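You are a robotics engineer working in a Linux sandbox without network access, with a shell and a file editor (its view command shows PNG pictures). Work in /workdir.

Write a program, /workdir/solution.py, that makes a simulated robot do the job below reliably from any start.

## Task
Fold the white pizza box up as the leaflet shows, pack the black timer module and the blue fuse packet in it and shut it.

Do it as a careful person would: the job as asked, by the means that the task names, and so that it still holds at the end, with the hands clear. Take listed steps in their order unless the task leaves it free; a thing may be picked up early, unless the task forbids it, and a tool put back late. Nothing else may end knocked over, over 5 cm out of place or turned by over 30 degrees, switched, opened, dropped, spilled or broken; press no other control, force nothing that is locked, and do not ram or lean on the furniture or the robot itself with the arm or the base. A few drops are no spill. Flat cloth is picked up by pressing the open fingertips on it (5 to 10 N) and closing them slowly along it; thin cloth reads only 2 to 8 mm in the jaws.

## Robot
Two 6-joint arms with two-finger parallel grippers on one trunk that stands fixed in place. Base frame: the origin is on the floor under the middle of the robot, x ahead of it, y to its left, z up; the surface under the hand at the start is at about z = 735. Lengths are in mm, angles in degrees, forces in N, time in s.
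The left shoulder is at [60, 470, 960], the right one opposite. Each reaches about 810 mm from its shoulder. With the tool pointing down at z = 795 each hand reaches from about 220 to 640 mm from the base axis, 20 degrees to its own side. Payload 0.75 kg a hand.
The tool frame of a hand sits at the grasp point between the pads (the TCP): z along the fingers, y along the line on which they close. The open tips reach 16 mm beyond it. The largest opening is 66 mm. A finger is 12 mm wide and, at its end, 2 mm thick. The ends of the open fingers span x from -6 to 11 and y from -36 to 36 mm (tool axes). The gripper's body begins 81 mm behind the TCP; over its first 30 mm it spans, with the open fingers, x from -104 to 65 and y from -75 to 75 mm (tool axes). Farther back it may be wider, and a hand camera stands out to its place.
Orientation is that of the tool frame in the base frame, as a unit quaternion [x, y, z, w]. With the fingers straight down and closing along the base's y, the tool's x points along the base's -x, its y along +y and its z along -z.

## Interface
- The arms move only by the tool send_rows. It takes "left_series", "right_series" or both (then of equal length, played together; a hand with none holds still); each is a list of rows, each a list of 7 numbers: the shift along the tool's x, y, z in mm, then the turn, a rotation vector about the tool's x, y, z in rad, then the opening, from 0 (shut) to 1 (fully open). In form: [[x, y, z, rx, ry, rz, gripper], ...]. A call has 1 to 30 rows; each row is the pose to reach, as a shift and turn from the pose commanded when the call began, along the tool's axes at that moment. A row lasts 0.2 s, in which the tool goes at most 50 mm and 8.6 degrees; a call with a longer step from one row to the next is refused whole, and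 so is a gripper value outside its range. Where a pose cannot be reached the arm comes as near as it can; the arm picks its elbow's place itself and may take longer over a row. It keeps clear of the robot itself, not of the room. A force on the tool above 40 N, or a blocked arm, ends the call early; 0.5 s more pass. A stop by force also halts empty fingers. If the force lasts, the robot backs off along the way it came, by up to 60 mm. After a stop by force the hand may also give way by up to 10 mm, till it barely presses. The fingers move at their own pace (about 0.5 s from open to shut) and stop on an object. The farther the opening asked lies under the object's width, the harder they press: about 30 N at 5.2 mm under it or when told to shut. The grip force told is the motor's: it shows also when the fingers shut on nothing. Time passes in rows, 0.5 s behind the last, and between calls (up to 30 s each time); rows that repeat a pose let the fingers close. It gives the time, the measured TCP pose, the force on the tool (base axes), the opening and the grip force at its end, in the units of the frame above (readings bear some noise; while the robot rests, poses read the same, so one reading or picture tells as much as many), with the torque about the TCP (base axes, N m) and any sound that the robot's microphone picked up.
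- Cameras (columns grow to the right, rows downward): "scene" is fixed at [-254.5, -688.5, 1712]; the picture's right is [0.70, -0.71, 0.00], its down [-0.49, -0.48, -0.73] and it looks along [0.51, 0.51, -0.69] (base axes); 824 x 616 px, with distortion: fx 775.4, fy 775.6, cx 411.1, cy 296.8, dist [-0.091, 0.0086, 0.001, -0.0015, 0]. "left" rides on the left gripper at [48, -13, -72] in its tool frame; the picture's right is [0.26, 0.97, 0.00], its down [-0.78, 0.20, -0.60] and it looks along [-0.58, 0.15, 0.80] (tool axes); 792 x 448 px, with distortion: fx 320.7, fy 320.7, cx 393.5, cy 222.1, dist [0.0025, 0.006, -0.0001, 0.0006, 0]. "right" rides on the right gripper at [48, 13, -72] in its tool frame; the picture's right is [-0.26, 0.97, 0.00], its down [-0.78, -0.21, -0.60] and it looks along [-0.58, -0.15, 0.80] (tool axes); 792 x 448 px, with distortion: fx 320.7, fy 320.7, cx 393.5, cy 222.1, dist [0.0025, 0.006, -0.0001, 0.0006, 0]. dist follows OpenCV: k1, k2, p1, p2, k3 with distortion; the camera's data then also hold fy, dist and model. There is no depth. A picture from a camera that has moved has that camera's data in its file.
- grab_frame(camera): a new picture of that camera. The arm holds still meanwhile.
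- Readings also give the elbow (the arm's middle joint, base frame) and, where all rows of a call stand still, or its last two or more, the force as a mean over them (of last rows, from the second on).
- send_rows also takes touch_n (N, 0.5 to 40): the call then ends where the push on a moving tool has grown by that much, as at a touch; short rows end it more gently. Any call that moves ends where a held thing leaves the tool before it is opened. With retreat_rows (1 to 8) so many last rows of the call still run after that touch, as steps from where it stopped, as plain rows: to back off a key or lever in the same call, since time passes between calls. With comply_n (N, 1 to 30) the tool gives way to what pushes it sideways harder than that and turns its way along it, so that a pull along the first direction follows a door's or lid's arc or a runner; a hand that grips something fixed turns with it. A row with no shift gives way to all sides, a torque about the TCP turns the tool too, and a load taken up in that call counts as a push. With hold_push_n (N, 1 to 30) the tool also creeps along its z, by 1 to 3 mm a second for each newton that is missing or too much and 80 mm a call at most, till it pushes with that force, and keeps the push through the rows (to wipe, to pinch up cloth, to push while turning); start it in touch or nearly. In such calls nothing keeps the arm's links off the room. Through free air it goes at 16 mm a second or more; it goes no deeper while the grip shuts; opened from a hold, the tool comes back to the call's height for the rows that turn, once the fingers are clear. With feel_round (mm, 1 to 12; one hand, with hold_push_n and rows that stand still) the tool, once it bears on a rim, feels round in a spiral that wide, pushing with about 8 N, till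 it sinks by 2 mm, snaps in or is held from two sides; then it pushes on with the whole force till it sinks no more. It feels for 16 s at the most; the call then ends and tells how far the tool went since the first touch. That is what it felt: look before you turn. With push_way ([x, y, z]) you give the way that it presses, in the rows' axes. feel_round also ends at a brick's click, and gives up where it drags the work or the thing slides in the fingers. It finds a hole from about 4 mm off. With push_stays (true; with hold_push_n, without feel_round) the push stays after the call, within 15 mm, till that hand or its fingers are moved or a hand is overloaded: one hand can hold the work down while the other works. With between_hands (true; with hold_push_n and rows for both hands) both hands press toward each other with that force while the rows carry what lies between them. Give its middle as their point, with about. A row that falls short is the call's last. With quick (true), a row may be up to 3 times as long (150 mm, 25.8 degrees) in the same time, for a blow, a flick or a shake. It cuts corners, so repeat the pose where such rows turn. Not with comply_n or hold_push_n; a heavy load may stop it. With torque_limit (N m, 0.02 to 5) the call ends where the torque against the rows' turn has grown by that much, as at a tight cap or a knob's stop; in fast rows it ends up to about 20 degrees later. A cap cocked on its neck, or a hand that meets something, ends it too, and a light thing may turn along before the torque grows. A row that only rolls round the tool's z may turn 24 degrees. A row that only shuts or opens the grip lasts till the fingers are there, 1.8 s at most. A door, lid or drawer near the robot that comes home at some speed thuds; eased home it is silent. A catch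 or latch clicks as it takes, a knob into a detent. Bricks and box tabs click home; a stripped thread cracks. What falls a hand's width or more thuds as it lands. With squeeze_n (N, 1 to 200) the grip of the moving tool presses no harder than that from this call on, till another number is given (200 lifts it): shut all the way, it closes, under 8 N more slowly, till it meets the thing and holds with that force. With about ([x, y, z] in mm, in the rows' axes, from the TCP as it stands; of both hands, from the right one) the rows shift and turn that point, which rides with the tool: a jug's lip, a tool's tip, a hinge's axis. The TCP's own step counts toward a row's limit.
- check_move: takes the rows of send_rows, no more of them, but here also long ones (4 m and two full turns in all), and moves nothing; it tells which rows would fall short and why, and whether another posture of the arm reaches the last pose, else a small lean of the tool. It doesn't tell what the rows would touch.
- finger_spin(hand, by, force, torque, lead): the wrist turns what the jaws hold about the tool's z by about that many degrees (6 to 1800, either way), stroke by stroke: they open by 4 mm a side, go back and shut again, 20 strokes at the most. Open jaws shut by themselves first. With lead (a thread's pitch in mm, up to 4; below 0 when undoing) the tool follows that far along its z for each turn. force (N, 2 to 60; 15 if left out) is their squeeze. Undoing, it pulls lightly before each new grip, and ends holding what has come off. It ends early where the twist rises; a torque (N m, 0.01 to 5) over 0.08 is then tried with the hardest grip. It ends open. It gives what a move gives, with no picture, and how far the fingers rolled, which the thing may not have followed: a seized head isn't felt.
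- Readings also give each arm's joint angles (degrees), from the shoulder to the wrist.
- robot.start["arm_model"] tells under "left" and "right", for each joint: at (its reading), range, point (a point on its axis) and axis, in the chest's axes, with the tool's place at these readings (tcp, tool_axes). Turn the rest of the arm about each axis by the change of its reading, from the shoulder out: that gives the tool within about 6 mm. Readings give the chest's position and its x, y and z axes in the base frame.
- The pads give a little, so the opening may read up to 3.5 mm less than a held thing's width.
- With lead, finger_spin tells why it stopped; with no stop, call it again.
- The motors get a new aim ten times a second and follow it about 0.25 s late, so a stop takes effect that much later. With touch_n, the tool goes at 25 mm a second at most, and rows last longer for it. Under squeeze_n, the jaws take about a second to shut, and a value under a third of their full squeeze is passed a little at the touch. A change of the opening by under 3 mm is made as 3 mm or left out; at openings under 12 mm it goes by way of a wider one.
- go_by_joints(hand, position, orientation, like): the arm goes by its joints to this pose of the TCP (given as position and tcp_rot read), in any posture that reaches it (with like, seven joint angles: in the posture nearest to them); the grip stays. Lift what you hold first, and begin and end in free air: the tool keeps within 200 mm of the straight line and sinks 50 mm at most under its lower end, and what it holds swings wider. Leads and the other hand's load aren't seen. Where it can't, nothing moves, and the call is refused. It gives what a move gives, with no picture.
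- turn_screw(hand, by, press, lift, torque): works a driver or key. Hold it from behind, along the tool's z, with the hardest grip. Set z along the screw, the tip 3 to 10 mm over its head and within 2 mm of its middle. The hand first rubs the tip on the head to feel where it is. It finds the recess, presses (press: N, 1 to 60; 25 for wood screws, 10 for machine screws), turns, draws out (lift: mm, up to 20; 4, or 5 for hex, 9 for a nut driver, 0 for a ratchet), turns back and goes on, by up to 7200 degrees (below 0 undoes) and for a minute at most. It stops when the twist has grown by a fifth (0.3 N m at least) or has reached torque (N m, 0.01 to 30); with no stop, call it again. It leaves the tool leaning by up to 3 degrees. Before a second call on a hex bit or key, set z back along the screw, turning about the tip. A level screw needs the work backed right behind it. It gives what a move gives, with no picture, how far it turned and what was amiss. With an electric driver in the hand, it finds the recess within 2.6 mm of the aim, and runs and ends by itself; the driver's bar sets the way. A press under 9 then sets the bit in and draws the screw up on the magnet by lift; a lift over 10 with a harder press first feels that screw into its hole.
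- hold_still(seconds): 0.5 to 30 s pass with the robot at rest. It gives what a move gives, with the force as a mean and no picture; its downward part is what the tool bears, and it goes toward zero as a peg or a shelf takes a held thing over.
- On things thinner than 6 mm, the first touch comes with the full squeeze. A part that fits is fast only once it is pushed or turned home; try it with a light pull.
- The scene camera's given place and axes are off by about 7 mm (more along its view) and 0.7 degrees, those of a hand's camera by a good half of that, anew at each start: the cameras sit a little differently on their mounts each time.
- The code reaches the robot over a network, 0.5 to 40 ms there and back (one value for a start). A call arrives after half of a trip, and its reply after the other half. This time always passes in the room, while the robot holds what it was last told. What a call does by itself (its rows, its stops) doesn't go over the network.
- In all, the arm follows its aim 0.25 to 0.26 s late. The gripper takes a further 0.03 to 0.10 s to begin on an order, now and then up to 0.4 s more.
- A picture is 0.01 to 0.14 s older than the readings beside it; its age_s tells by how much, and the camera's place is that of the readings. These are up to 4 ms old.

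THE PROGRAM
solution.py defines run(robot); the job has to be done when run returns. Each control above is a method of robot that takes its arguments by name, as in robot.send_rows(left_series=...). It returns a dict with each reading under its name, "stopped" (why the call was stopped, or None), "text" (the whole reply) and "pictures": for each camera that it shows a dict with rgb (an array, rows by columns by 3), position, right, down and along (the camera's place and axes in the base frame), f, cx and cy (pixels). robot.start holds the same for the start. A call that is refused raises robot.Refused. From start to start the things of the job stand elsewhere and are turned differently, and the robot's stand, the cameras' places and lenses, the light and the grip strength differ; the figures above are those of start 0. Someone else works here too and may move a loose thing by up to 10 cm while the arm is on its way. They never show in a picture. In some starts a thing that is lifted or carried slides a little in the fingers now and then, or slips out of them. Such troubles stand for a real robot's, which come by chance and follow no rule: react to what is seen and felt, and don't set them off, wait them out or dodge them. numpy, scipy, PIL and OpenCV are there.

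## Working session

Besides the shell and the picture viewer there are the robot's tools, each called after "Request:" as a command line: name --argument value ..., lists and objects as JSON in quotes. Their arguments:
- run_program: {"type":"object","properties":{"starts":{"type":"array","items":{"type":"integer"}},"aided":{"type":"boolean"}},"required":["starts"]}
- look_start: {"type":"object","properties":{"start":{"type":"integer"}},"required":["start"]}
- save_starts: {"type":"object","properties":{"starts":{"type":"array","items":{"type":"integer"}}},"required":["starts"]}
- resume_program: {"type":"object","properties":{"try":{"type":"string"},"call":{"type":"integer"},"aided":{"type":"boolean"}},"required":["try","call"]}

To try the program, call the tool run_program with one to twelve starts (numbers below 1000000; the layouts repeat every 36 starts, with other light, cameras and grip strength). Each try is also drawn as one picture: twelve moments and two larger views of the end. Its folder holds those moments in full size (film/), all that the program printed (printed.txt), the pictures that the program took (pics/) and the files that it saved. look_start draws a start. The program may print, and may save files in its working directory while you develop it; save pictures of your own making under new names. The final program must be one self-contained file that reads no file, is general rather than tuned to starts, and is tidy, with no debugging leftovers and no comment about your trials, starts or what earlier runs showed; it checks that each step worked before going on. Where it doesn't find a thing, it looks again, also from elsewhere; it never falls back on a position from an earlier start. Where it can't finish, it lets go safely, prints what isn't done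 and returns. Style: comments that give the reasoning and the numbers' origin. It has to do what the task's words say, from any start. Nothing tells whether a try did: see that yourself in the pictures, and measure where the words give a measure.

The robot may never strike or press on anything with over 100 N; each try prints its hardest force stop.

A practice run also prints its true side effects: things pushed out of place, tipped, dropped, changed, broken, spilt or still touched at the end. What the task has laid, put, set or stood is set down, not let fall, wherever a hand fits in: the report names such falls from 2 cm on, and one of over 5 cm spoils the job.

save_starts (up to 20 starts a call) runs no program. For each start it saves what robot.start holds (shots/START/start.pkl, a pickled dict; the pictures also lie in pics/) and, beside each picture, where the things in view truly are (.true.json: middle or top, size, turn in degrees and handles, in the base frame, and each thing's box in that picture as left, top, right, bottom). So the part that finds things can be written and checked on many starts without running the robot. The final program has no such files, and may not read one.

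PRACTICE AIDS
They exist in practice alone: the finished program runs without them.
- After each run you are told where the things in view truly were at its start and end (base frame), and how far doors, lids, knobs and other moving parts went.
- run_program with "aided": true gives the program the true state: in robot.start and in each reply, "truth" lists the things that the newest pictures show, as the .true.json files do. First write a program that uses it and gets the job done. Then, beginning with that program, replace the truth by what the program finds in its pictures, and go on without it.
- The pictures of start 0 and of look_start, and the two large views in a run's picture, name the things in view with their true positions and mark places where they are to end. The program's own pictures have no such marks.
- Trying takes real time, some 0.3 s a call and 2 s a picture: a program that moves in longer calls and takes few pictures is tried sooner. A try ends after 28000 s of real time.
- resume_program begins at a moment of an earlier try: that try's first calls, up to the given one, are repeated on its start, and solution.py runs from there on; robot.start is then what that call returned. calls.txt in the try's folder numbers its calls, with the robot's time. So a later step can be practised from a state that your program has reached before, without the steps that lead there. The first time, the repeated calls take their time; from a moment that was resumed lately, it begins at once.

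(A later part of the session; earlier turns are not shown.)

```bash
cd /workdir && cat src/e_room.py src/f_plan.py
```

```text
# ---------------------------------------------------------------- the table and what is on it
CELL = 4.
MAP_X, MAP_Y = np.arange(100, 900, CELL), np.arange(-560, 560, CELL)
MAP = np.stack(np.meshgrid(MAP_X, MAP_Y, indexing='ij'), -1)
TRUNK_X, TRUNK_Z = 180., 838.    # front and top of the robot's own trunk


def from_above(view, height, cells=MAP):
    """The colours that a view shows on a level plane, and where it shows that plane steeply enough."""
    points = np.insert(cells, 2, TABLE + height, axis=-1)
    pixels = view.project(points)
    colour = cv2.remap(cv2.GaussianBlur(view.rgb, (0, 0), 1), np.float32(pixels), None, cv2.INTER_LINEAR)
    inside = ((pixels > 0) & (pixels < view.rgb.shape[1::-1])).all(-1) & (unit(view.p - points)[..., 2] > .4)
    return colour, inside & ((points - view.p) @ view.R[:, 2] > 0), view.sees(pixels)


def footprint(box, shape=MAP.shape[:2], corner=MAP[0, 0]):
    """Map of the cells under a box."""
    cells = np.zeros(shape, np.uint8)
    for name, R, t in zip(NAMES, *box.frames()):
        outline = ((t + np.array(PANELS[name][3]) @ R[:, :2].T)[:, :2] - corner) / CELL
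        cv2.fillPoly(cells, [np.int32(outline[:, ::-1] * 16)], 1, shift=4)
    return cells


def grown(cells, by):
    return distance_transform_edt(cells == 0) * CELL <= by


def outline_matches(view, box):
    """Likely places of a box anywhere on the table, best first: white inside its outline, not around it."""
    colour, inside, clear = from_above(view, CARD)
    least = colour.min(2)
    white = np.float32(np.clip((least / np.percentile(least[inside], 97) - .76) * 8, -1, 1) * inside * clear)
    found = []
    for yaw in range(-180, 180, 4):
        shape = footprint(box.but(place=(0, 0, yaw)), (151, 151), -75 * CELL)
        ring = grown(shape, 28) & (shape == 0)
        score = cv2.filter2D(white, -1, np.float32(shape / shape.sum() - ring / ring.sum()), borderType=cv2.BORDER_CONSTANT)
        found.append((score.max(), *MAP.reshape(-1, 2)[score.argmax()], yaw))
    best = []
    for _, *place in sorted(found, reverse=True):
        if all(abs(wrap(place[2] - other.place[2])) > 40 for other in best):
            best.append(box.but(place=place))
    return best[:3]


class Room:
    """Where the table begins and what stands on it, from calibrated views of the flat blank."""

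    def __init__(self, views, box):
        blank = grown(footprint(box), 8)
        ring = grown(blank, 24) & ~blank
        seen, mat, wood, green = np.zeros((4, *blank.shape))
        for view in views:
            colour, inside, clear = from_above(view, 0)
            colour, clear = np.log(colour + 8), inside & clear
            if (ring & clear).sum() > 100:
                # Tints are taken against the mat beside the blank, which cancels the camera's colour cast.
                r, g, b = np.moveaxis(colour - np.median(colour[ring & clear], 0), -1, 0)
                seen += clear
                mat += clear & (np.abs(r - b) < .11) & (np.abs(2 * g - r - b) < .11) & (g < .3)
                wood += clear & (r - b > .35) & (r > g) & (r - b < .9)
                green += clear & (2 * g - r - b > .2) & (g > r)
        mat, wood, green = (votes > seen * .5 for votes in (mat, wood, green))
        mat = cv2.morphologyEx(np.uint8(mat), cv2.MORPH_OPEN, np.ones((3, 3), np.uint8)) > 0
        labels = cv2.connectedComponents(np.uint8(mat | blank))[1]
        mat &= labels == labels[blank][0]
        # The mat begins a centimetre behind the table's edge; the blank hides some of that line.
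        first = mat.argmax(0)
        usable = mat.any(0) & ~blank[first - 2, np.arange(len(first))] & (seen[first - 2, np.arange(len(first))] > 0)
        if usable.sum() < 20:
            raise Trouble('the edge of the table was not seen')
        self.line = least_squares(lambda c: np.polyval(c, MAP_Y[usable]) - MAP_X[first[usable]],
                                  [0, np.percentile(MAP_X[first[usable]], 30)], loss='cauchy', f_scale=3).x
        taken = ~(mat | wood | blank) & (seen > 0) & (self.on_table(MAP) > 20)
        taken = cv2.morphologyEx(np.uint8(taken), cv2.MORPH_OPEN, np.ones((5, 5), np.uint8)) > 0
        self.board = np.median(MAP[green & taken], 0) if (green & taken).sum() > 50 else None
        low = np.zeros_like(taken) if self.board is None else norm(MAP - self.board, axis=-1) < 190
        self.to_any, self.to_tall = (distance_transform_edt(~cells) * CELL for cells in (taken, taken & ~low))

    def on_table(self, points):
        """How far points lie behind the table's front edge."""
        return points[..., 0] - np.polyval(self.line, points[..., 1])

    def look_up(self, distances, points):
        cell = np.clip((points[..., :2] - MAP[0, 0]) / CELL + .5, 0, np.array(distances.shape) - 1).astype(int)
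        return distances[cell[..., 0], cell[..., 1]]

    def card_room(self, points):
        """How far points of the card keep from other things and from the robot."""
        return np.minimum(self.look_up(self.to_any, points), points[..., 0] - TRUNK_X).min(-1)

    def hand_room(self, centres, radii):
        """The same for the balls of a hand, which may pass over the board and its goods (26 mm high)."""
        low = np.maximum(self.look_up(self.to_any, centres), centres[..., 2] - TABLE - 26)
        return (np.minimum(np.minimum(low, self.look_up(self.to_tall, centres) + 15), trunk_room(centres)) - radii).min(-1)


def trunk_room(points):
    """Distance from the trunk, less the 14 mm that the robot's own check keeps from it."""
    return np.hypot(np.maximum(points[..., 0] - TRUNK_X, 0), np.maximum(points[..., 2] - TRUNK_Z, 0)) - 14


class Good:
    """A block to be packed. `stands_out` takes the logarithms of red, green and blue and is high on it."""
    NEARBY = np.stack(np.meshgrid(*[np.arange(-180., 181)] * 2, indexing='ij'), -1)

    def __init__(self, name, size, squeeze, stands_out):
        self.name, self.size, self.squeeze, self.stands_out = name, np.array(size, float), squeeze, stands_out
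        self.foot = self.yaw = None

    def corners(self):
        return self.foot + np.array(list(product((-.5, .5), (-.5, .5), (0,)))) * self.size @ Rz(self.yaw).T

    def find(self, view, near, box):
        """Seen from above at half its height, the block is its rectangle drawn out along the line of sight.
        Whichever threshold gives a patch of just that size has found it."""
        middle, found = np.append(near[:2], TABLE + 14), []
        colour, inside, _ = from_above(view, 14, near[:2] + self.NEARBY)
        colour = np.moveaxis(np.log(colour + 8), -1, 0)
        measure = np.where(inside, self.stands_out(*colour), -6)
        for level in np.arange(np.median(measure), measure.max(), .06):
            for ring in cv2.findContours(np.uint8(measure > level), cv2.RETR_EXTERNAL, cv2.CHAIN_APPROX_NONE)[0]:
                if .4 < cv2.contourArea(ring) / self.size[:2].prod() < 2:
                    centre, sides, yaw = cv2.minAreaRect(ring[..., ::-1].copy())
                    centre, yaw = middle + [*np.subtract(centre, 180), 0], yaw + 90 * (sides[1] > sides[0])
                    sight = (centre - view.p) @ Rz(yaw)
                    slant = np.abs(sight[:2] / sight[2]) * self.size[2]
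                    solid = cv2.contourArea(cv2.convexHull(ring)) / (np.prod(sides) - slant.prod())
                    found.append((norm(sorted(sides)[::-1] - self.size[:2] - slant) + 40 * abs(1 - solid), centre, yaw))
        misfit, centre, yaw = min(found, key=lambda patch: patch[0], default=(99, 0, 0))
        print('    find', self.name, round(misfit, 1), centre, round(yaw))
        if misfit > 10:
            return False
        # It stands on the board if there is green around it, else on the box's floor or on the table.
        red, green, blue = colour[:, inside & (np.abs(norm(near[:2] + self.NEARBY - centre[:2], axis=-1) - 42) < 4)]
        in_box = (np.abs(box.local(centre)[:2]) < [90, 60]).all()
        floor = TABLE + (CARD if in_box else 9. * (np.mean(2 * green - red - blue > .14) > .3))
        centre = view.p + (centre - view.p) * (floor + self.size[2] / 2 - view.p[2]) / (centre - view.p)[2]
        self.foot, self.yaw = np.append(centre[:2], floor), yaw
        return True


def goods():
    """The timer's dark rim runs all round its label. The fuse packet is a light carton, to be held softly."""
    return [Good('timer module', (66, 40, 17), 10, lambda r, g, b: -np.maximum(g, b)),
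            Good('fuse packet', (50, 34, 16), 6, lambda r, g, b: b - (r + g) / 2)]


# ---------------------------------------------------------------- looking
def outward(arm, point):
    return unit((point - SHOULDER[arm.hand]) * [1, 1, 0])


def parked(arm):
    return Pose(np.array([300, -370 * SIGN[arm.hand], TABLE + 250]), frame(-Z, Y), TIP, OPEN)


def viewing(arm, target, R, distance):
    """The pose that shows a target in the strip of the picture that the fingers leave free."""
    place, axes = MOUNT[arm.hand]
    return Pose(target - distance * R @ axes @ unit(np.array([0, -.4, 1])), R, place, OPEN)


def reachable(arm, pose, margin=5):
    balls = pose.balls()
    return (joint_room(arm.hand, pose.p[None], pose.R[None]) > margin
            and (np.minimum(trunk_room(balls) + 10, balls[:, 2] - TABLE - 50) - balls[:, 3]).min() > 30)


def posts(arm):
    """Poses high over the arm's own half of the table from which to look at the box."""
    s = -SIGN[arm.hand]
    for x, y, h, tilt, roll in product((240, 300, 360, 420), (130, 200, 280), (210, 270, 330), (0, 15, 30), range(-80, 81, 20)):
        point = np.array([x, s * y, TABLE + h])
        out = outward(arm, point)
        pose = Pose(point, leaning(out, tilt, np.cross(Z, out)) @ Rz(roll), TIP, OPEN)
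        if reachable(arm, pose) and (pose.balls() @ [0, s, 0, -1]).min() > 35:
            yield pose


class Eyes:
    """Keeps track of the box."""
    # Errors to expect in Arm.cal, from the robot's description.
    CAL_SPREAD = np.repeat([2.5, 4, .4, 5, .6], [6, 3, 3, 3, 2])

    def __init__(self, bot):
        self.bot, self.box, self.room, self.alarmed = bot, Box(), None, False
        self.posts = {arm: list(posts(arm)) for arm in bot.arms}

    def view(self, camera):
        picture = self.bot.call('grab_frame', camera=camera)['pictures'][camera]
        return View(picture) if camera == 'scene' else View(picture, *getattr(self.bot, camera).camera())

    def aside(self, *arms):
        self.bot.travel({arm: parked(arm) for arm in arms}, 200)

    def lookouts(self, box, changed=(), rank=0):
        """The two lookouts, one for each hand, that show a box best, above all the creases that have changed."""
        points, weight = box.points()[::3], 1 + 3 * CARRIES[[NAMES.index(name) for name in changed]].any(0)[POINT_PANEL[::3]]
        shown = []
        for arm in self.bot.arms:
            place, axes = MOUNT[arm.hand]
            rays = points - np.array([pose.p + pose.R @ place for pose in self.posts[arm]])[:, None]
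            x, y, depth = np.moveaxis(rays @ np.array([pose.R @ axes for pose in self.posts[arm]]), -1, 0)
            # The open fingers leave a strip along the top of the picture and a band down its middle.
            free = (np.abs(x) < 1.1 * depth) & (np.abs(y) < .64 * depth) & ((y < -.27 * depth) | (np.abs(x) < .28 * depth))
            shown.append(free * np.minimum(-unit(rays)[..., 2], .85) ** 2 / np.maximum(depth, 300))
        firsts = np.argsort(-shown[0] @ weight)[rank * 25:][:25]
        worth = np.array([np.sqrt(shown[0][i] + shown[1]) @ weight for i in firsts])
        i, j = np.unravel_index(np.argsort(-worth, axis=None)[rank * 200], worth.shape)
        return {arm: self.posts[arm][k] for arm, k in zip(self.bot.arms, (firsts[i], j))}

    def calibration_poses(self, arm, count):
        """Views of the blank that differ from each other as much as the joints allow."""
        poses = []
        for v, tilt, side, roll, distance in product((-20, 110), (0, 20, 42), (-60, 0, 60), range(-150, 151, 30), (220, 330)):
            target = self.box.at(0, v)
            out = outward(arm, target)
            pose = viewing(arm, target, leaning(Rz(side) @ out, tilt, np.cross(Z, out)) @ Rz(roll), distance)
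            # The hand stays on the robot's side of the blank's far edge, where nothing can stand.
            if reachable(arm, pose, 10) and pose.balls()[:, 0].max() < self.box.at(0, 50)[0] + 90 and pose.point[2] > target[2] + distance * .7:
                poses.append(pose)
        q = np.array([arm.joints_for(pose) for pose in poses]) * [3, 2, 2, 1, 1.5, .6]
        chosen = [int(norm(q - q.mean(0), axis=1).argmin())]
        while len(chosen) < count:
            chosen.append(int(cdist(q, q[chosen]).min(1).argmax()))
        return [poses[i] for i in sorted(chosen, key=lambda i: q[i, 5])]

    def shot(self, arm, doubt, boxes):
        """Take a picture and measure where its camera is, relative to the blank. None if nothing fits."""
        view = self.view(arm.hand)
        p, R = view.p, view.R
        for box in boxes(view):
            for tip in (0 * X, 4 * X, -4 * X, 4 * Y, -4 * Y):
                view.p, view.R = box.at(0, 50) + rmat(tip) @ (p - box.at(0, 50)), rmat(tip) @ R
                information = locate_camera(view, box, doubt)
                confirmed, expected = (n.sum() for n in agreement([view], box))
                if confirmed > max(50, .85 * expected):
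                    # The arm itself repeats to about 0.3 mm and 0.1 degrees, however sharp the picture is.
                    doubts = np.linalg.inv(information) * .25 + np.diag(np.repeat([.3, .1], 3) ** 2)
                    self.box = box
                    return dict(arm=arm, q=arm.q, view=view, p=box.local(view.p), R=box.R.T @ view.R,
                                weight=np.linalg.cholesky(np.linalg.inv(doubts)).T)

    def fit_arms(self, shots):
        """Find the arms' errors and the blank's place that explain the shots. Returns each shot's misfit."""
        arms = [arm for arm in self.bot.arms if any(shot['arm'] is arm for shot in shots)]

        def misfits(x):
            box, cals, out = Box(x[:3]), dict(zip(arms, x[3:].reshape(-1, 17))), []
            for shot in shots:
                p, R = shot['arm'].camera(shot['q'], cals[shot['arm']])
                out += [*shot['weight'] @ [*(p - box.at(*shot['p'])), *rvec(R @ shot['R'].T @ box.R.T)]]
            return np.concatenate([out, (x[:3] - self.box.place) / [25, 25, 3], *(c / self.CAL_SPREAD for c in cals.values())])
        fit = least_squares(misfits, np.concatenate([self.box.place, *(arm.cal for arm in arms)]), method='lm')
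        self.box = Box(fit.x[:3])
        for arm, cal in zip(arms, fit.x[3:].reshape(-1, 17)):
            arm.cal = cal
            arm.goal = Pose(arm.point(), arm.tool()[1], TIP, arm.goal.width)
        return norm(fit.fun[:6 * len(shots)].reshape(-1, 6), axis=1)

    def calibrate(self):
        """Find the flat blank, calibrate both arms on it and map the table."""
        left, right = self.bot.arms
        for attempt in range(3):
            self.aside(left, right)
            guesses, shots = outline_matches(self.view('scene'), Box()), []
            self.box = guesses[0] if attempt != 1 else Box((420, 40, 0))
            for arm in (left, right):
                own = []
                for pose in [self.lookouts(self.box)[arm], *self.calibration_poses(arm, 9)]:
                    self.bot.travel({arm: pose}, 90)
                    shot = self.shot(arm, 70 if len(own) < 2 else 30,
                                     lambda view: [self.box] + ([] if shots + own else guesses + outline_matches(view, Box())))
                    if shot:
                        own.append(shot)
                        self.fit_arms(own)
                self.aside(arm)
                shots += own
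            # Shots that disagree mean that the blank was moved meanwhile.
            misfit = self.fit_arms(shots) if shots else []
            print('misfit', np.round(misfit, 1), self.box.place)
            if all(sum(shot['arm'] is arm and m < 8 for shot, m in zip(shots, misfit)) >= 7 for arm in (left, right)):
                for shot in shots:
                    shot['view'].p, shot['view'].R = self.box.at(*shot['p']), self.box.R @ shot['R']
                self.room = Room([shot['view'] for shot in shots], self.box)
                return
        raise Trouble('the blank was not found')

    def lies_well(self):
        return lying_room(self.room, self.box, self.box.place[None])[0] > 4

    def headroom(self, result=()):
        """A height at which the fingertips pass over the box."""
        return max(*(box.points()[:, 2].max() - TABLE + 35 for box in (self.box, self.box.but(result))), 70)

    def glance(self, arm, loose=(), strict=False):
        """Check and sharpen the box's place with the camera of a hand that is already near it."""
        views = [self.view(arm.hand)]
        box = refine(views, self.box, dict.fromkeys(loose, 4), (5, 3, 2), (2, 2, 1))
        confirmed, expected = (n.sum() for n in agreement(views, box))
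        if confirmed > .6 * expected:
            self.box = box
        if strict:
            # A second alarm in a row is ignored: the look from above has then found the box in place.
            self.alarmed = not self.alarmed and expected > 15 and confirmed < .45 * expected
            if self.alarmed:
                raise Trouble('the box is no longer where it was')

    def look(self, result, rank):
        """Find the box again from above, after a step that should have brought its creases to `result`."""
        self.bot.travel(self.lookouts(self.box.but(result), result, rank), self.headroom(result))
        box = track([self.view(arm.hand) for arm in self.bot.arms], self.box, result)
        if box is None:
            raise Trouble('the box was not seen')
        self.box = box

    def search(self, good, targets):
        """Look for one of the goods with the right hand's camera, from above each target in turn."""
        arm, card = self.bot.right, self.box.standing()[None]
        for target in (np.array([*xy[:2], TABLE]) for xy in targets):
            out = outward(arm, target)
            poses = (viewing(arm, target, leaning(out, tilt, np.cross(Z, out)) @ Rz(roll), distance)
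                     for tilt, distance, roll in product((10, 25, 40), (260, 330), (0, 45, -45, 90, -90)))
            pose = next((x for x in poses if reachable(arm, x) and gaps(x.balls()[None], card)[0, 0] > 15), None)
            if pose:
                self.bot.travel({arm: pose}, self.headroom())
                if good.find(self.view('right'), target, self.box):
                    return
        raise Trouble(f'the {good.name} was not found')


# ---------------------------------------------------------------- choosing a way and a place
class Strokes:
    """The ways in which one hand could do its part: for each a cost and a few poses of the stroke.

    `card` are balls that the hand has to keep clear of. A hand that `presses` needs the table under
    its tip and keeps its fingers clear too.
    """

    def __init__(self, costs, stroke, card, presses=False):
        self.ways, self.cost, self.presses = list(costs), np.array(list(costs.values()), float), presses
        self.poses = [stroke(*way) for way in self.ways]
        self.p, self.R, self.point, self.balls = (
            np.array([[part(pose) for pose in poses] for poses in self.poses])
            for part in (lambda x: x.p, lambda x: x.R, lambda x: x.point, Pose.balls))
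        body = self.balls[:, :, :len(BODY)]
        near = (self.balls if presses else body).reshape(len(self.ways), -1, 4)
        # The balls are about 5 mm fuller than the hand and the card together.
        self.clear = 5 + np.minimum((body[..., 2] - body[..., 3]).min((1, 2)) - TABLE + 5, gaps(near, card[None])[:, 0])

    def gaps_to(self, other, stages=slice(None)):
        """Room between the two hands for each pair of ways. A hand with one pose stands still.
        Less than 8 mm is heavily marked down."""
        mine, last = self.balls.shape[1], other.balls.shape[1] - 1
        least = np.min([gaps(self.balls[:, k], other.balls[:, min(k, last)]) for k in range(mine)[stages]], 0)
        return np.minimum(least + 2, 5 * (least - 8))

    def rate(self, room, hand, places):
        """For each place of the box and each way: the room that it has, and how far its wrist keeps to its side."""
        turn, origin = Rz(places[:, 2]), places * [1, 1, 0]
        p, point = (origin[:, None, None] + np.einsum('nij,wkj->nwki', turn, x) for x in (self.p, self.point))
        R = turn[:, None, None] @ self.R
        score = np.minimum(joint_room(hand, p, R), self.clear)
        if self.presses:
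            score = np.minimum(score, room.on_table(point).min(-1) + 15)
        n, w = np.nonzero(score > -30)
        balls = self.balls.reshape(len(self.ways), -1, 4)[w]
        centres = origin[n, None] + balls[..., :3] @ turn[n].transpose(0, 2, 1)
        score[n, w] = np.minimum(score[n, w], room.hand_room(centres, balls[..., 3]) + 8)
        return score, ((p - HAND * R[..., 2])[..., 1] * -SIGN[hand]).min(-1)


class Team:
    """The strokes of the working hand, and those of the other hand for each thing that it has to do."""

    def __init__(self, work, *helps, hands=('left', 'right')):
        self.work, self.helps, self.hands = work, helps, hands
        self.gaps = [work.gaps_to(strokes) for strokes in helps]

    def rate(self, room, places):
        """For each place: the best score, and the hand, the way and the helping ways that give it."""
        rows, options = np.arange(len(places)), []
        for index, hand in enumerate(self.hands):
            (score, side), picks = self.work.rate(room, hand, places), []
            for strokes, gap in zip(self.helps, self.gaps):
                own, own_side = strokes.rate(room, 'left' if hand == 'right' else 'right', places)
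                # With the wrists 50 mm apart sideways the forearms cannot cross.
                pair = np.minimum(np.minimum(own[:, None], gap), side[..., None] + own_side[:, None] - 50) - strokes.cost
                picks.append(pair.argmax(2))
                score = np.minimum(score, pair.max(2))
            score = score - self.work.cost
            way = score.argmax(1)
            options.append(np.column_stack([score[rows, way], 0 * rows + index, way, *(pick[rows, way] for pick in picks)]))
        best = np.array(options)[np.array(options)[..., 0].argmax(0), rows]
        return best[:, 0], best[:, 1:].astype(int)

    def scores(self, room, places):
        return np.concatenate([self.rate(room, places[i:i + 100])[0] for i in range(0, len(places), 100)])

    def choose(self, room, place):
        """Score, working hand, its way and the helping ways at one place."""
        (score,), ((hand, way, *picks),) = self.rate(room, np.array([place], float))
        return score, self.hands[hand], self.work.ways[way], [s.ways[i] for s, i in zip(self.helps, picks)]


def fingertip(point, direction, tilt, roll):
    """The shut fingers on a point, leaning toward a compass direction."""
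    way = Rz(direction) @ X
    R = leaning(way, tilt, np.cross(Z, way)) @ Rz(roll)
    return Pose(point, R, low_corner(R))


def fingertip_ways(spots, directions=range(0, 360, 30), tilts=(15, 27, 40), rolls=(0, 90, -90)):
    """A lean of 27 degrees presses best; the first spots are the better ones."""
    return {(spot, direction, tilt, roll): i / 2 + abs(tilt - 27) / 8 for i, spot in enumerate(spots)
            for direction, tilt, roll in product(directions, tilts, rolls)}


GRID = np.stack(np.meshgrid(np.arange(300, 581, 20.), np.arange(-160, 201, 20.), np.arange(-180, 180, 10.), indexing='ij'), -1)
PLACES = GRID.reshape(-1, 3)
SLIDE_MM = np.array([1, 1, 2.5])    # how far the ends of the box go per mm and per degree


def difference(a, b):
    return np.concatenate([(a - b)[..., :2], wrap(a - b)[..., 2:]], -1)


def lying_room(room, box, places):
    """How well the box would lie at these places: clear of other things and well on the table."""
    here = box.but(place=(0, 0, 0))
    points = np.vstack([here.at(0, 0), here.at(0, 110), here.points()[::2]])
    points = (places * [1, 1, 0])[:, None] + points @ Rz(places[:, 2]).transpose(0, 2, 1)
    return np.minimum(room.card_room(points), (room.on_table(points[:, :2]) - [45, 0]).min(-1))


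def routes(room, box):
    """Length of the shortest slide from where the box lies to each place of the grid, and each one's forerunner."""
    tight = np.maximum(18 - lying_room(room, box, PLACES), 0)
    index, edges = np.arange(len(PLACES)).reshape(GRID.shape[:3]), []
    for step in product((-1, 0, 1), repeat=3):
        a, b = index.ravel(), np.roll(index, step, (0, 1, 2)).ravel()
        length = norm(difference(PLACES[a], PLACES[b]) * SLIDE_MM, axis=1)
        # Tight places are not ruled out but dear, since the box may start in one.
        edges.append(np.column_stack([a, b, length * (1 + (tight[a] + tight[b]) ** 2 / 100)])[(0 < length) & (length < 40)])
    a, b, cost = np.vstack(edges).T
    start = norm(difference(PLACES, box.place) * SLIDE_MM, axis=1).argmin()
    length, before = dijkstra(coo_matrix((cost, (a.astype(int), b.astype(int)))), indices=start, return_predecessors=True)
    return np.where(tight > 0, np.inf, length), before


def has_handle(box):
    return max(box.angle['side-'], box.angle['side+']) > 65


def best_place(room, box, coming):
    """The place of the grid that serves the longest run of the coming steps and is not far to slide to,
    and its score for the first of them. A score of 0 will do; 8 allows for a slide that ends a little off.

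    Without a wall to take it by the blank slips under the fingers, so then a slide costs three times as much.
    """
    length = routes(room, box)[0]
    alive = np.flatnonzero(length < max(600, length.min() + 300))
    first = np.full(len(PLACES), -np.inf)
    first[alive] = coming[0].team(box).scores(room, PLACES[alive])
    goals = alive = np.flatnonzero(first >= min(8 if has_handle(box) else 5, first.max() - 3))
    worth = 10 * first - length * (1 if has_handle(box) else 3)
    for done, step in zip(coming, coming[1:]):
        box = box.but(done.result)
        if len(alive) and not step.done(box):
            score = step.team(box).scores(room, PLACES[alive])
            alive, score = alive[score > 3], score[score > 3]
            worth[alive] += 4 * score + (70 if has_handle(box) else 200)    # for a slide saved
    goal = goals[worth[goals].argmax()]
    return goal, first[goal]
```

```bash
cd /workdir && sed -n 1,340p src/g_steps.py
```

```text
# ---------------------------------------------------------------- the steps
# A crease that was folded to some angle and held there for about 10 s springs back to
# 0.68 times that angle less 12 degrees. All folds overshoot by that rule.
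SKEWS = {(sign, skew): abs(skew) / 5 for sign in (1, -1) for skew in (0, -15, 15, -30, 30)}
PINCHES = {(s, sign, lean): abs(lean) / 6 for s, sign, lean in product((1, -1), (1, -1), (0, 15, -15, 30, -30))}
NOTHING = np.zeros((0, 4))
RAISED = 7.    # degrees at which a fingertip fits under a panel's free edge


def scoop(edge, d, slope, tilt, sign, skew, under):
    """The outer finger of the open hand on the lower corner of a free edge that points along d,
    its tip `under` mm past that corner but 2 mm off the table."""
    down = -d * sind(tilt + 5) - Z * cosd(tilt + 5)
    corner = edge - (Z * cosd(slope) - d * sind(slope)) * CARD / 2
    depth = np.clip((corner[2] - TABLE - 2 - abs(skew) / 12) / -down[2], 0, under)
    return Pose(corner + down * depth, leaning(-d, tilt, sign * d) @ Ry(skew), finger(sign), OPEN)


def wall_pinch(box, v, s, sign, lean):
    """The shut fingers 19 mm down a side wall, leaning along it."""
    point, R = box.on('side+' if s > 0 else 'side-', 115 * s, v)
    n = R[:, 2]
    return Pose(point, frame(n * n[2] - Z, n * sign) @ Ry(lean * sign))


class Step:
    """One hand works on the card while the other holds the box down with a fingertip.

    A step tells whether it is `done`, which creases it changes and to what (`result`), the `ways`
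    to do it, the working hand's `pose` at each stage, and the `spots` on which to hold.
    """
    push, ways, name, tried, tries = 14., SKEWS, '', (), 0

    def __str__(self):
        return f'{type(self).__name__.lower()} {self.name}'.strip()

    def bent(self, box, a):
        return box.but({self.name: a})

    def moving_card(self, box):
        return np.vstack([self.bent(box, a).standing() for a in self.stages(box)])

    def work(self, box):
        return Strokes(self.ways, lambda *way: [self.pose(box, a, *way) for a in self.stages(box)], box.standing())

    def holds(self, box):
        return Strokes(fingertip_ways(self.spots), lambda spot, *way: [fingertip(box.at(*spot, CARD), *way)],
                       self.moving_card(box), presses=True)

    def team(self, box):
        box = box.but(place=(0, 0, 0))
        return Team(self.work(box), self.holds(box))

    def plan(self, eyes):
        """Score, hand, way and helping ways where the box lies now. Ways that were tried before count for less."""
        team = self.team(eyes.box)
        for strokes in (team.work, *team.helps):
            strokes.cost += [2 * self.tried.count(way) for way in strokes.ways]
        return team.choose(eyes.room, eyes.box.place)

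    def perform(self, eyes, hand, way, helps):
        self.eyes, self.bot, self.way, self.helps = eyes, eyes.bot, way, helps
        self.tried += (way, *helps)
        self.arm = getattr(self.bot, hand)
        self.helper = self.bot.other(self.arm)
        self.run()

    @property
    def box(self):
        return self.eyes.box

    def at(self, a, **details):
        return self.pose(self.box, a, *self.way, **details)

    def hold_pose(self):
        spot, *way = self.helps[0]
        return self.box.placed(fingertip(Box().at(*spot, CARD), *way))

    def engage(self, hover):
        """Bring both hands over the box, make sure that it is still there, and hold it down."""
        self.bot.travel({self.arm: hover, self.helper: self.hold_pose().slack(Z * 22)}, self.eyes.headroom())
        self.eyes.glance(self.helper, strict=True)
        hold = self.hold_pose()
        Path(self.helper).to(hold.slack(Z * 6), 2).to(hold.but(load=-Z * self.push), 4).play()
        self.eyes.glance(self.arm, self.loose())

    def loose(self):
        """The creases that holding the box down may change."""
        return ()

    def line_up(self, pose, rows=None):
        Path(self.arm).to(pose, rows).play()
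        self.arm.settle()

    def leave(self, path):
        """Play the working hand's way out. The other lets go at its end, or first if it is in the way."""
        late = Path(self.helper).wait(len(path) - 2).relax().by(Z * 60)
        if self.bot.keep_apart([path, late]):
            return path.play(late)
        Path(self.helper).relax().by(-70 * self.helper.goal.R[:, 2]).play()
        path.play()


class Lift(Step):
    """Give a side its first bend: hold it flat and lift the blank by the opposite edge.

    A flat edge leaves no gap for a finger, so that one is lifted by friction, pushing 7 N against it.
    """
    top = 48.

    def __init__(self, name, far):
        self.name, self.far, self.result = name, far, {name: 14.}
        _, (u, v), (s, _), _ = PANELS[name]
        self.spots = [(u + 19 * s, v + shift) for shift in (0, -12, 12)]

    def done(self, box):
        return box.angle[self.name] >= RAISED

    def stages(self, box):
        return 0, self.top / 2, self.top

    def work(self, box):
        flat = bool(box.angle[self.far] < RAISED)
        self.ways = {(flat, sign, skew): cost for (sign, skew), cost in SKEWS.items() if not (flat and skew)}
        return super().work(box)

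    def moving_card(self, box):
        hinge, d, _ = box.crease(self.name)
        card = hinge + (box.but({self.name: 0}).points() - hinge) @ rmat(np.cross(Z, d) * self.top).T
        return np.insert(card[card[:, 2] > TABLE + 8], 3, 3., axis=1)

    def pose(self, box, a, flat, sign, skew):
        hinge, (far_hinge, d, depth) = box.crease(self.name)[0], box.crease(self.far)
        # The lifted side gives way by about a fifth of the angle.
        r, slope = d * cosd(a) + Z * sind(a), 1.2 * a + box.angle[self.far]
        edge = hinge + r * norm(far_hinge - hinge) + (d * cosd(slope) + Z * sind(slope)) * depth
        if flat:
            return scoop(edge, d, slope, 8 + .3 * a, sign, 0, 0).but(load=.3 * Z - 7 * r)
        return scoop(edge, d, slope, 26, sign, skew, 12 + a / 6)

    def loose(self):
        return self.name, self.far

    def run(self):
        arm, flat, d = self.arm, self.way[0], self.box.crease(self.far)[1]
        self.engage(self.at(0).slack(d * (6 if flat else 18) + Z * 40))
        start = self.at(0)
        self.line_up(start.slack(d * 5 + Z * 10 if flat else d * 16 + Z))
        if flat:
            Path(arm).to(start.but(d * 4, load=-1.5 * Z), 3).wait(1).to(start.but(load=start.load - Z), 4).play()
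            for a in (.2, .6, 1.2):    # it slips unless the fingertip leaves the table slowly
                Path(arm).through([self.at(a)]).play()
        path = Path(arm) if flat else Path(arm).to(start, 3)
        path.through(map(self.at, (2, 3, 4.5, 6, 8, *steps(8, self.top, 2.5)))).play()
        path = Path(arm).through(self.at(a).but(load=self.at(a).load * np.interp(a, [15, 30], [0, .5]))
                                 for a in steps(self.top, 13, 5))
        self.leave(path.by(d * 22).by(Z * 30).wait(1))


class Fold(Step):
    """Get a finger under a raised panel and fold it over to `top`, from where it springs back."""

    def __init__(self, name, spots, top, least, rest):
        self.name, self.spots, self.top, self.least, self.result = name, spots, top, least, {name: rest}

    def done(self, box):
        return box.angle[self.name] >= self.least

    def stages(self, box):
        return box.angle[self.name], 60, 90, self.top

    def pose(self, box, a, sign, skew):
        hinge, d, depth = box.crease(self.name)
        r, n = d * cosd(a) + Z * sind(a), Z * cosd(a) - d * sind(a)
        pose = scoop(hinge + r * depth, d, a, np.interp(a, [20, 90, 172], [26, 6, 28]), sign, skew, 11)
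        # Past upright the fingertip itself bears on the panel's outer face.
        point = hinge + r * (depth - 11) - n * CARD / 2 if a > 85 else pose.point
        return pose.but(point=point, load=n * np.interp(a - box.angle[self.name], [0, 20, 160], [0, 2, 4]))

    def loose(self):
        return [NAMES[i] for i in family(NAMES.index(self.name))[:-1]]

    def run(self):
        d = self.box.crease(self.name)[1]
        self.engage(self.at(self.box.angle[self.name]).slack(d * 20 + Z * 30))
        start = self.box.angle[self.name]
        self.line_up(self.at(start).slack(d * 16 + Z))
        Path(self.arm).to(self.at(start), 3).through(map(self.at, steps(start, self.top, 7))).play()
        self.bot.hold(10)
        self.leave(Path(self.arm).through(self.at(a).slack() for a in steps(self.top, .6 * self.top - 8, 10)).by(Z * 55))


class Ear(Step):
    """Pinch an ear from above and roll the wrist. Pushed from outside, it would only tilt its side wall."""
    push = 9.
    ways = {(sign, lean, direction): lean / 4 for sign in (1, -1) for lean in (0, 15, 28)
            for direction in range(0, 360 if lean else 1, 45)}

    def __init__(self, end, tag):
        self.end, self.name, self.side, self.s = end, f'{end} ear{tag}', 'side' + tag, int(tag + '1')
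        # A front ear must stay short of square, or the inner wall lands on it. A back ear that stays
        # short hangs over the back wall and locks it.
        self.e, self.top, self.least = (-1, 146., 80) if end == 'front' else (1, 153., 85)
        self.result = {self.name: self.least + 6.}

    def done(self, box):
        return box.angle[self.name] >= self.least or box.angle[self.end] > 30

    def holds(self, box):
        far = (130, 180) if self.end == 'front' else (-100, -135) if box.angle['front'] < 30 else (-15, 175)
        self.spots = [(u, v) for v in far for u in (0, -50 * self.s)]
        return super().holds(box)

    def stages(self, box):
        return np.linspace(box.angle[self.name], self.top, 6)

    def pose(self, box, a, sign, lean, direction, width=0., wall=76.):
        """The side wall leans out to `wall` meanwhile, which lifts the ear's corner off the floor."""
        side = np.interp(a - box.angle[self.name], [0, 40], [box.angle[self.side], wall if box.angle['front'] < 30 else 89])
        point, R = box.but({self.name: a, self.side: side}).on(self.name, 115 * self.s, 93 * self.e)
        z, n = box.R @ Rz(direction) @ X * np.tan(np.radians(lean)) - self.s * R[:, 0], R[:, 2]
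        return Pose(point, frame(z - n * (n @ z), n * sign), TIP, width)

    def run(self):
        self.engage(self.at(self.box.angle[self.name], width=26).slack(Z * 35))
        start = self.box.angle[self.name]
        self.line_up(self.at(start, width=26), 4)
        Path(self.arm).through([self.at(start)]).wait(2).play(squeeze_n=200)
        Path(self.arm).through(map(self.at, steps(start, self.top, 7))).play()
        self.bot.hold(8)
        path = Path(self.arm).through(self.at(a, wall=wall) for a, wall in np.linspace((self.top, 76), (.58 * self.top, 84), 9))
        path.to(self.at(.58 * self.top, wall=92), 2).wait(2).to(self.at(.58 * self.top, wall=86), 1)
        self.leave(path.by(0, 3, width=20).by(Z * 55))


class Tip(Step):
    """Give a panel its first bend: hold it flat and tip the box up by one of its side walls."""
    top, ways = 42., PINCHES

    def __init__(self, name, spot):
        self.name, self.spots, self.result = name, [spot], {name: 16.}

    def done(self, box):
        return box.angle[self.name] >= RAISED + 2

    def stages(self, box):
        return 0, self.top / 2, self.top

    def turn(self, box, a):
        hinge, d, _ = box.crease(self.name)
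        return hinge, rmat(np.cross(Z, d) * a)

    def moving_card(self, box):
        (hinge, T), card = self.turn(box, self.top), box.but({self.name: 0}).standing()
        return np.vstack([card, np.insert(hinge + (card[:, :3] - hinge) @ T.T, 3, 3., axis=1)])

    def pose(self, box, a, *way, width=0.):
        pinch, (hinge, T) = wall_pinch(box, 25, *way), self.turn(box, a)
        return Pose(hinge + T @ (pinch.point - hinge), T @ pinch.R, TIP, width)

    def loose(self):
        return [NAMES[i] for i in family(NAMES.index(self.name))[:-1]]

    def run(self):
        arm, back = self.arm, -self.at(0).R[:, 2]
        self.engage(self.at(0, width=30).slack(back * 35))
        self.line_up(self.at(0, width=30), 4)
        Path(arm).through([self.at(0)]).wait(2).play(squeeze_n=6)
        Path(arm).through(self.at(a).but(load=2 * Z) for a in steps(0, self.top, 4)).play()
        self.bot.hold(3)
        Path(arm).through(map(self.at, steps(self.top, .45 * self.top, 5))).play()
        Path(self.helper).relax().by(Z * 60).play()    # held any longer, the panel would be bent flat again
        Path(arm).through(map(self.at, steps(.45 * self.top, 0, 5))).by(0, 3, width=28).by(back * 45).play(squeeze_n=200)


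class Roll(Step):
    """Raise the front wall, curl the inner wall over the ears and push its tabs into the slots.

    The inner finger leads the inner wall; the outer one comes to back the front wall. The stage
    `a` is the sum of the three creases' angles.
    """
    push, name, result = 16., 'front', ROLLED
    spots = [(u, v) for v in (30, 38) for u in (0, 20, -20)]
    ways = {(u, *way): cost for u in (20, -20) for way, cost in SKEWS.items()}

    def done(self, box):
        return box.rolled

    def start(self, box):
        return box.total(*ROLLED)

    def stages(self, box):
        return [max(a, self.start(box)) for a in (0, 60, 90, 120, 160, 190, 210, 230, 270)]

    def bent(self, box, a):
        front = min(box.angle['front'] + a - self.start(box), 90)
        top = min(box.angle['top'] + (a - front - box.angle['top'] - box.angle['inner']) * .6, 80)
        return box.but({'front': front, 'top': top, 'inner': a - front - top})

    def pose(self, box, a, u, sign, skew):
        V, start, bent = box.V, self.start(box), self.bent(box, a)
        point, R = bent.on('inner', u, -111.3 - np.interp(a, [190, 235], [31, 37]), -1)
        if a < 76:
            point = bent.on('inner', u, -152.3, -1)[0] + 11 * (V * sind(14) - Z * cosd(14))
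        tilt = np.interp(a, [90, 180, 200, 225, 250], [35, 20, 8, -2, -3])
        width = np.interp(a, [45, 90, 150, 180], [14, 66, 66, 46]) if a < 190 else (box.local(point)[1] + 64) / cosd(tilt)
        load = R[:, 2] * min(np.interp(a, [85, 100], [2.5, 6]), (a - start) / 10) + V * np.interp(a, [190, 250], [0, 6])
        return Pose(point, leaning(V, tilt, sign * V) @ Ry(skew), finger(sign, width + 3 * (a < 150)), width, load)

    def ridge(self, box, u, tilt, sign, skew):
        """The shut fingers on an end of the wall's top, leaning in along it."""
        way = -np.sign(u) * box.U
        return Pose(box.at(u, -55.5, 49), leaning(way, tilt, sign * way) @ Ry(skew))

    def team(self, box):
        box = box.but(place=(0, 0, 0))
        ways = {(u, tilt, sign, skew): abs(tilt - 25) / 5 + abs(skew) / 5
                for u, tilt, sign, skew in product((-72, 72), (25, 35), (1, -1), (0, 10, -10))}
        team = Team(self.work(box), self.holds(box), Strokes(ways, lambda *way: [self.ridge(box, *way)], box.standing()))
        team.gaps[1] = team.work.gaps_to(team.helps[1], slice(-1, None))    # it comes only at the end
        return team

    def loose(self):
        return tuple(self.result)

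    def run(self):
        arm, helper, V = self.arm, self.helper, self.box.V
        self.engage(self.at(self.start(self.box)).slack(Z * 30 - V * 20))
        start = self.start(self.box)
        self.line_up(self.at(start).slack(Z * 12 * (start > 90) - V * 16))
        Path(arm).to(self.at(start), 3).through(map(self.at, steps(start, 270, 6))).play()
        Path(arm).through([self.at(270).but(width=0.)]).wait(5).play()
        for _ in range(3):
            if arm.width > 12:
                self.bot.hold(2)
        Path(arm).wait(2).play(squeeze_n=16)
        # The tabs click in only if the wall is pressed down while the pinching fingers slide down it.
        ridge = self.ridge(self.box, *self.helps[1])
```

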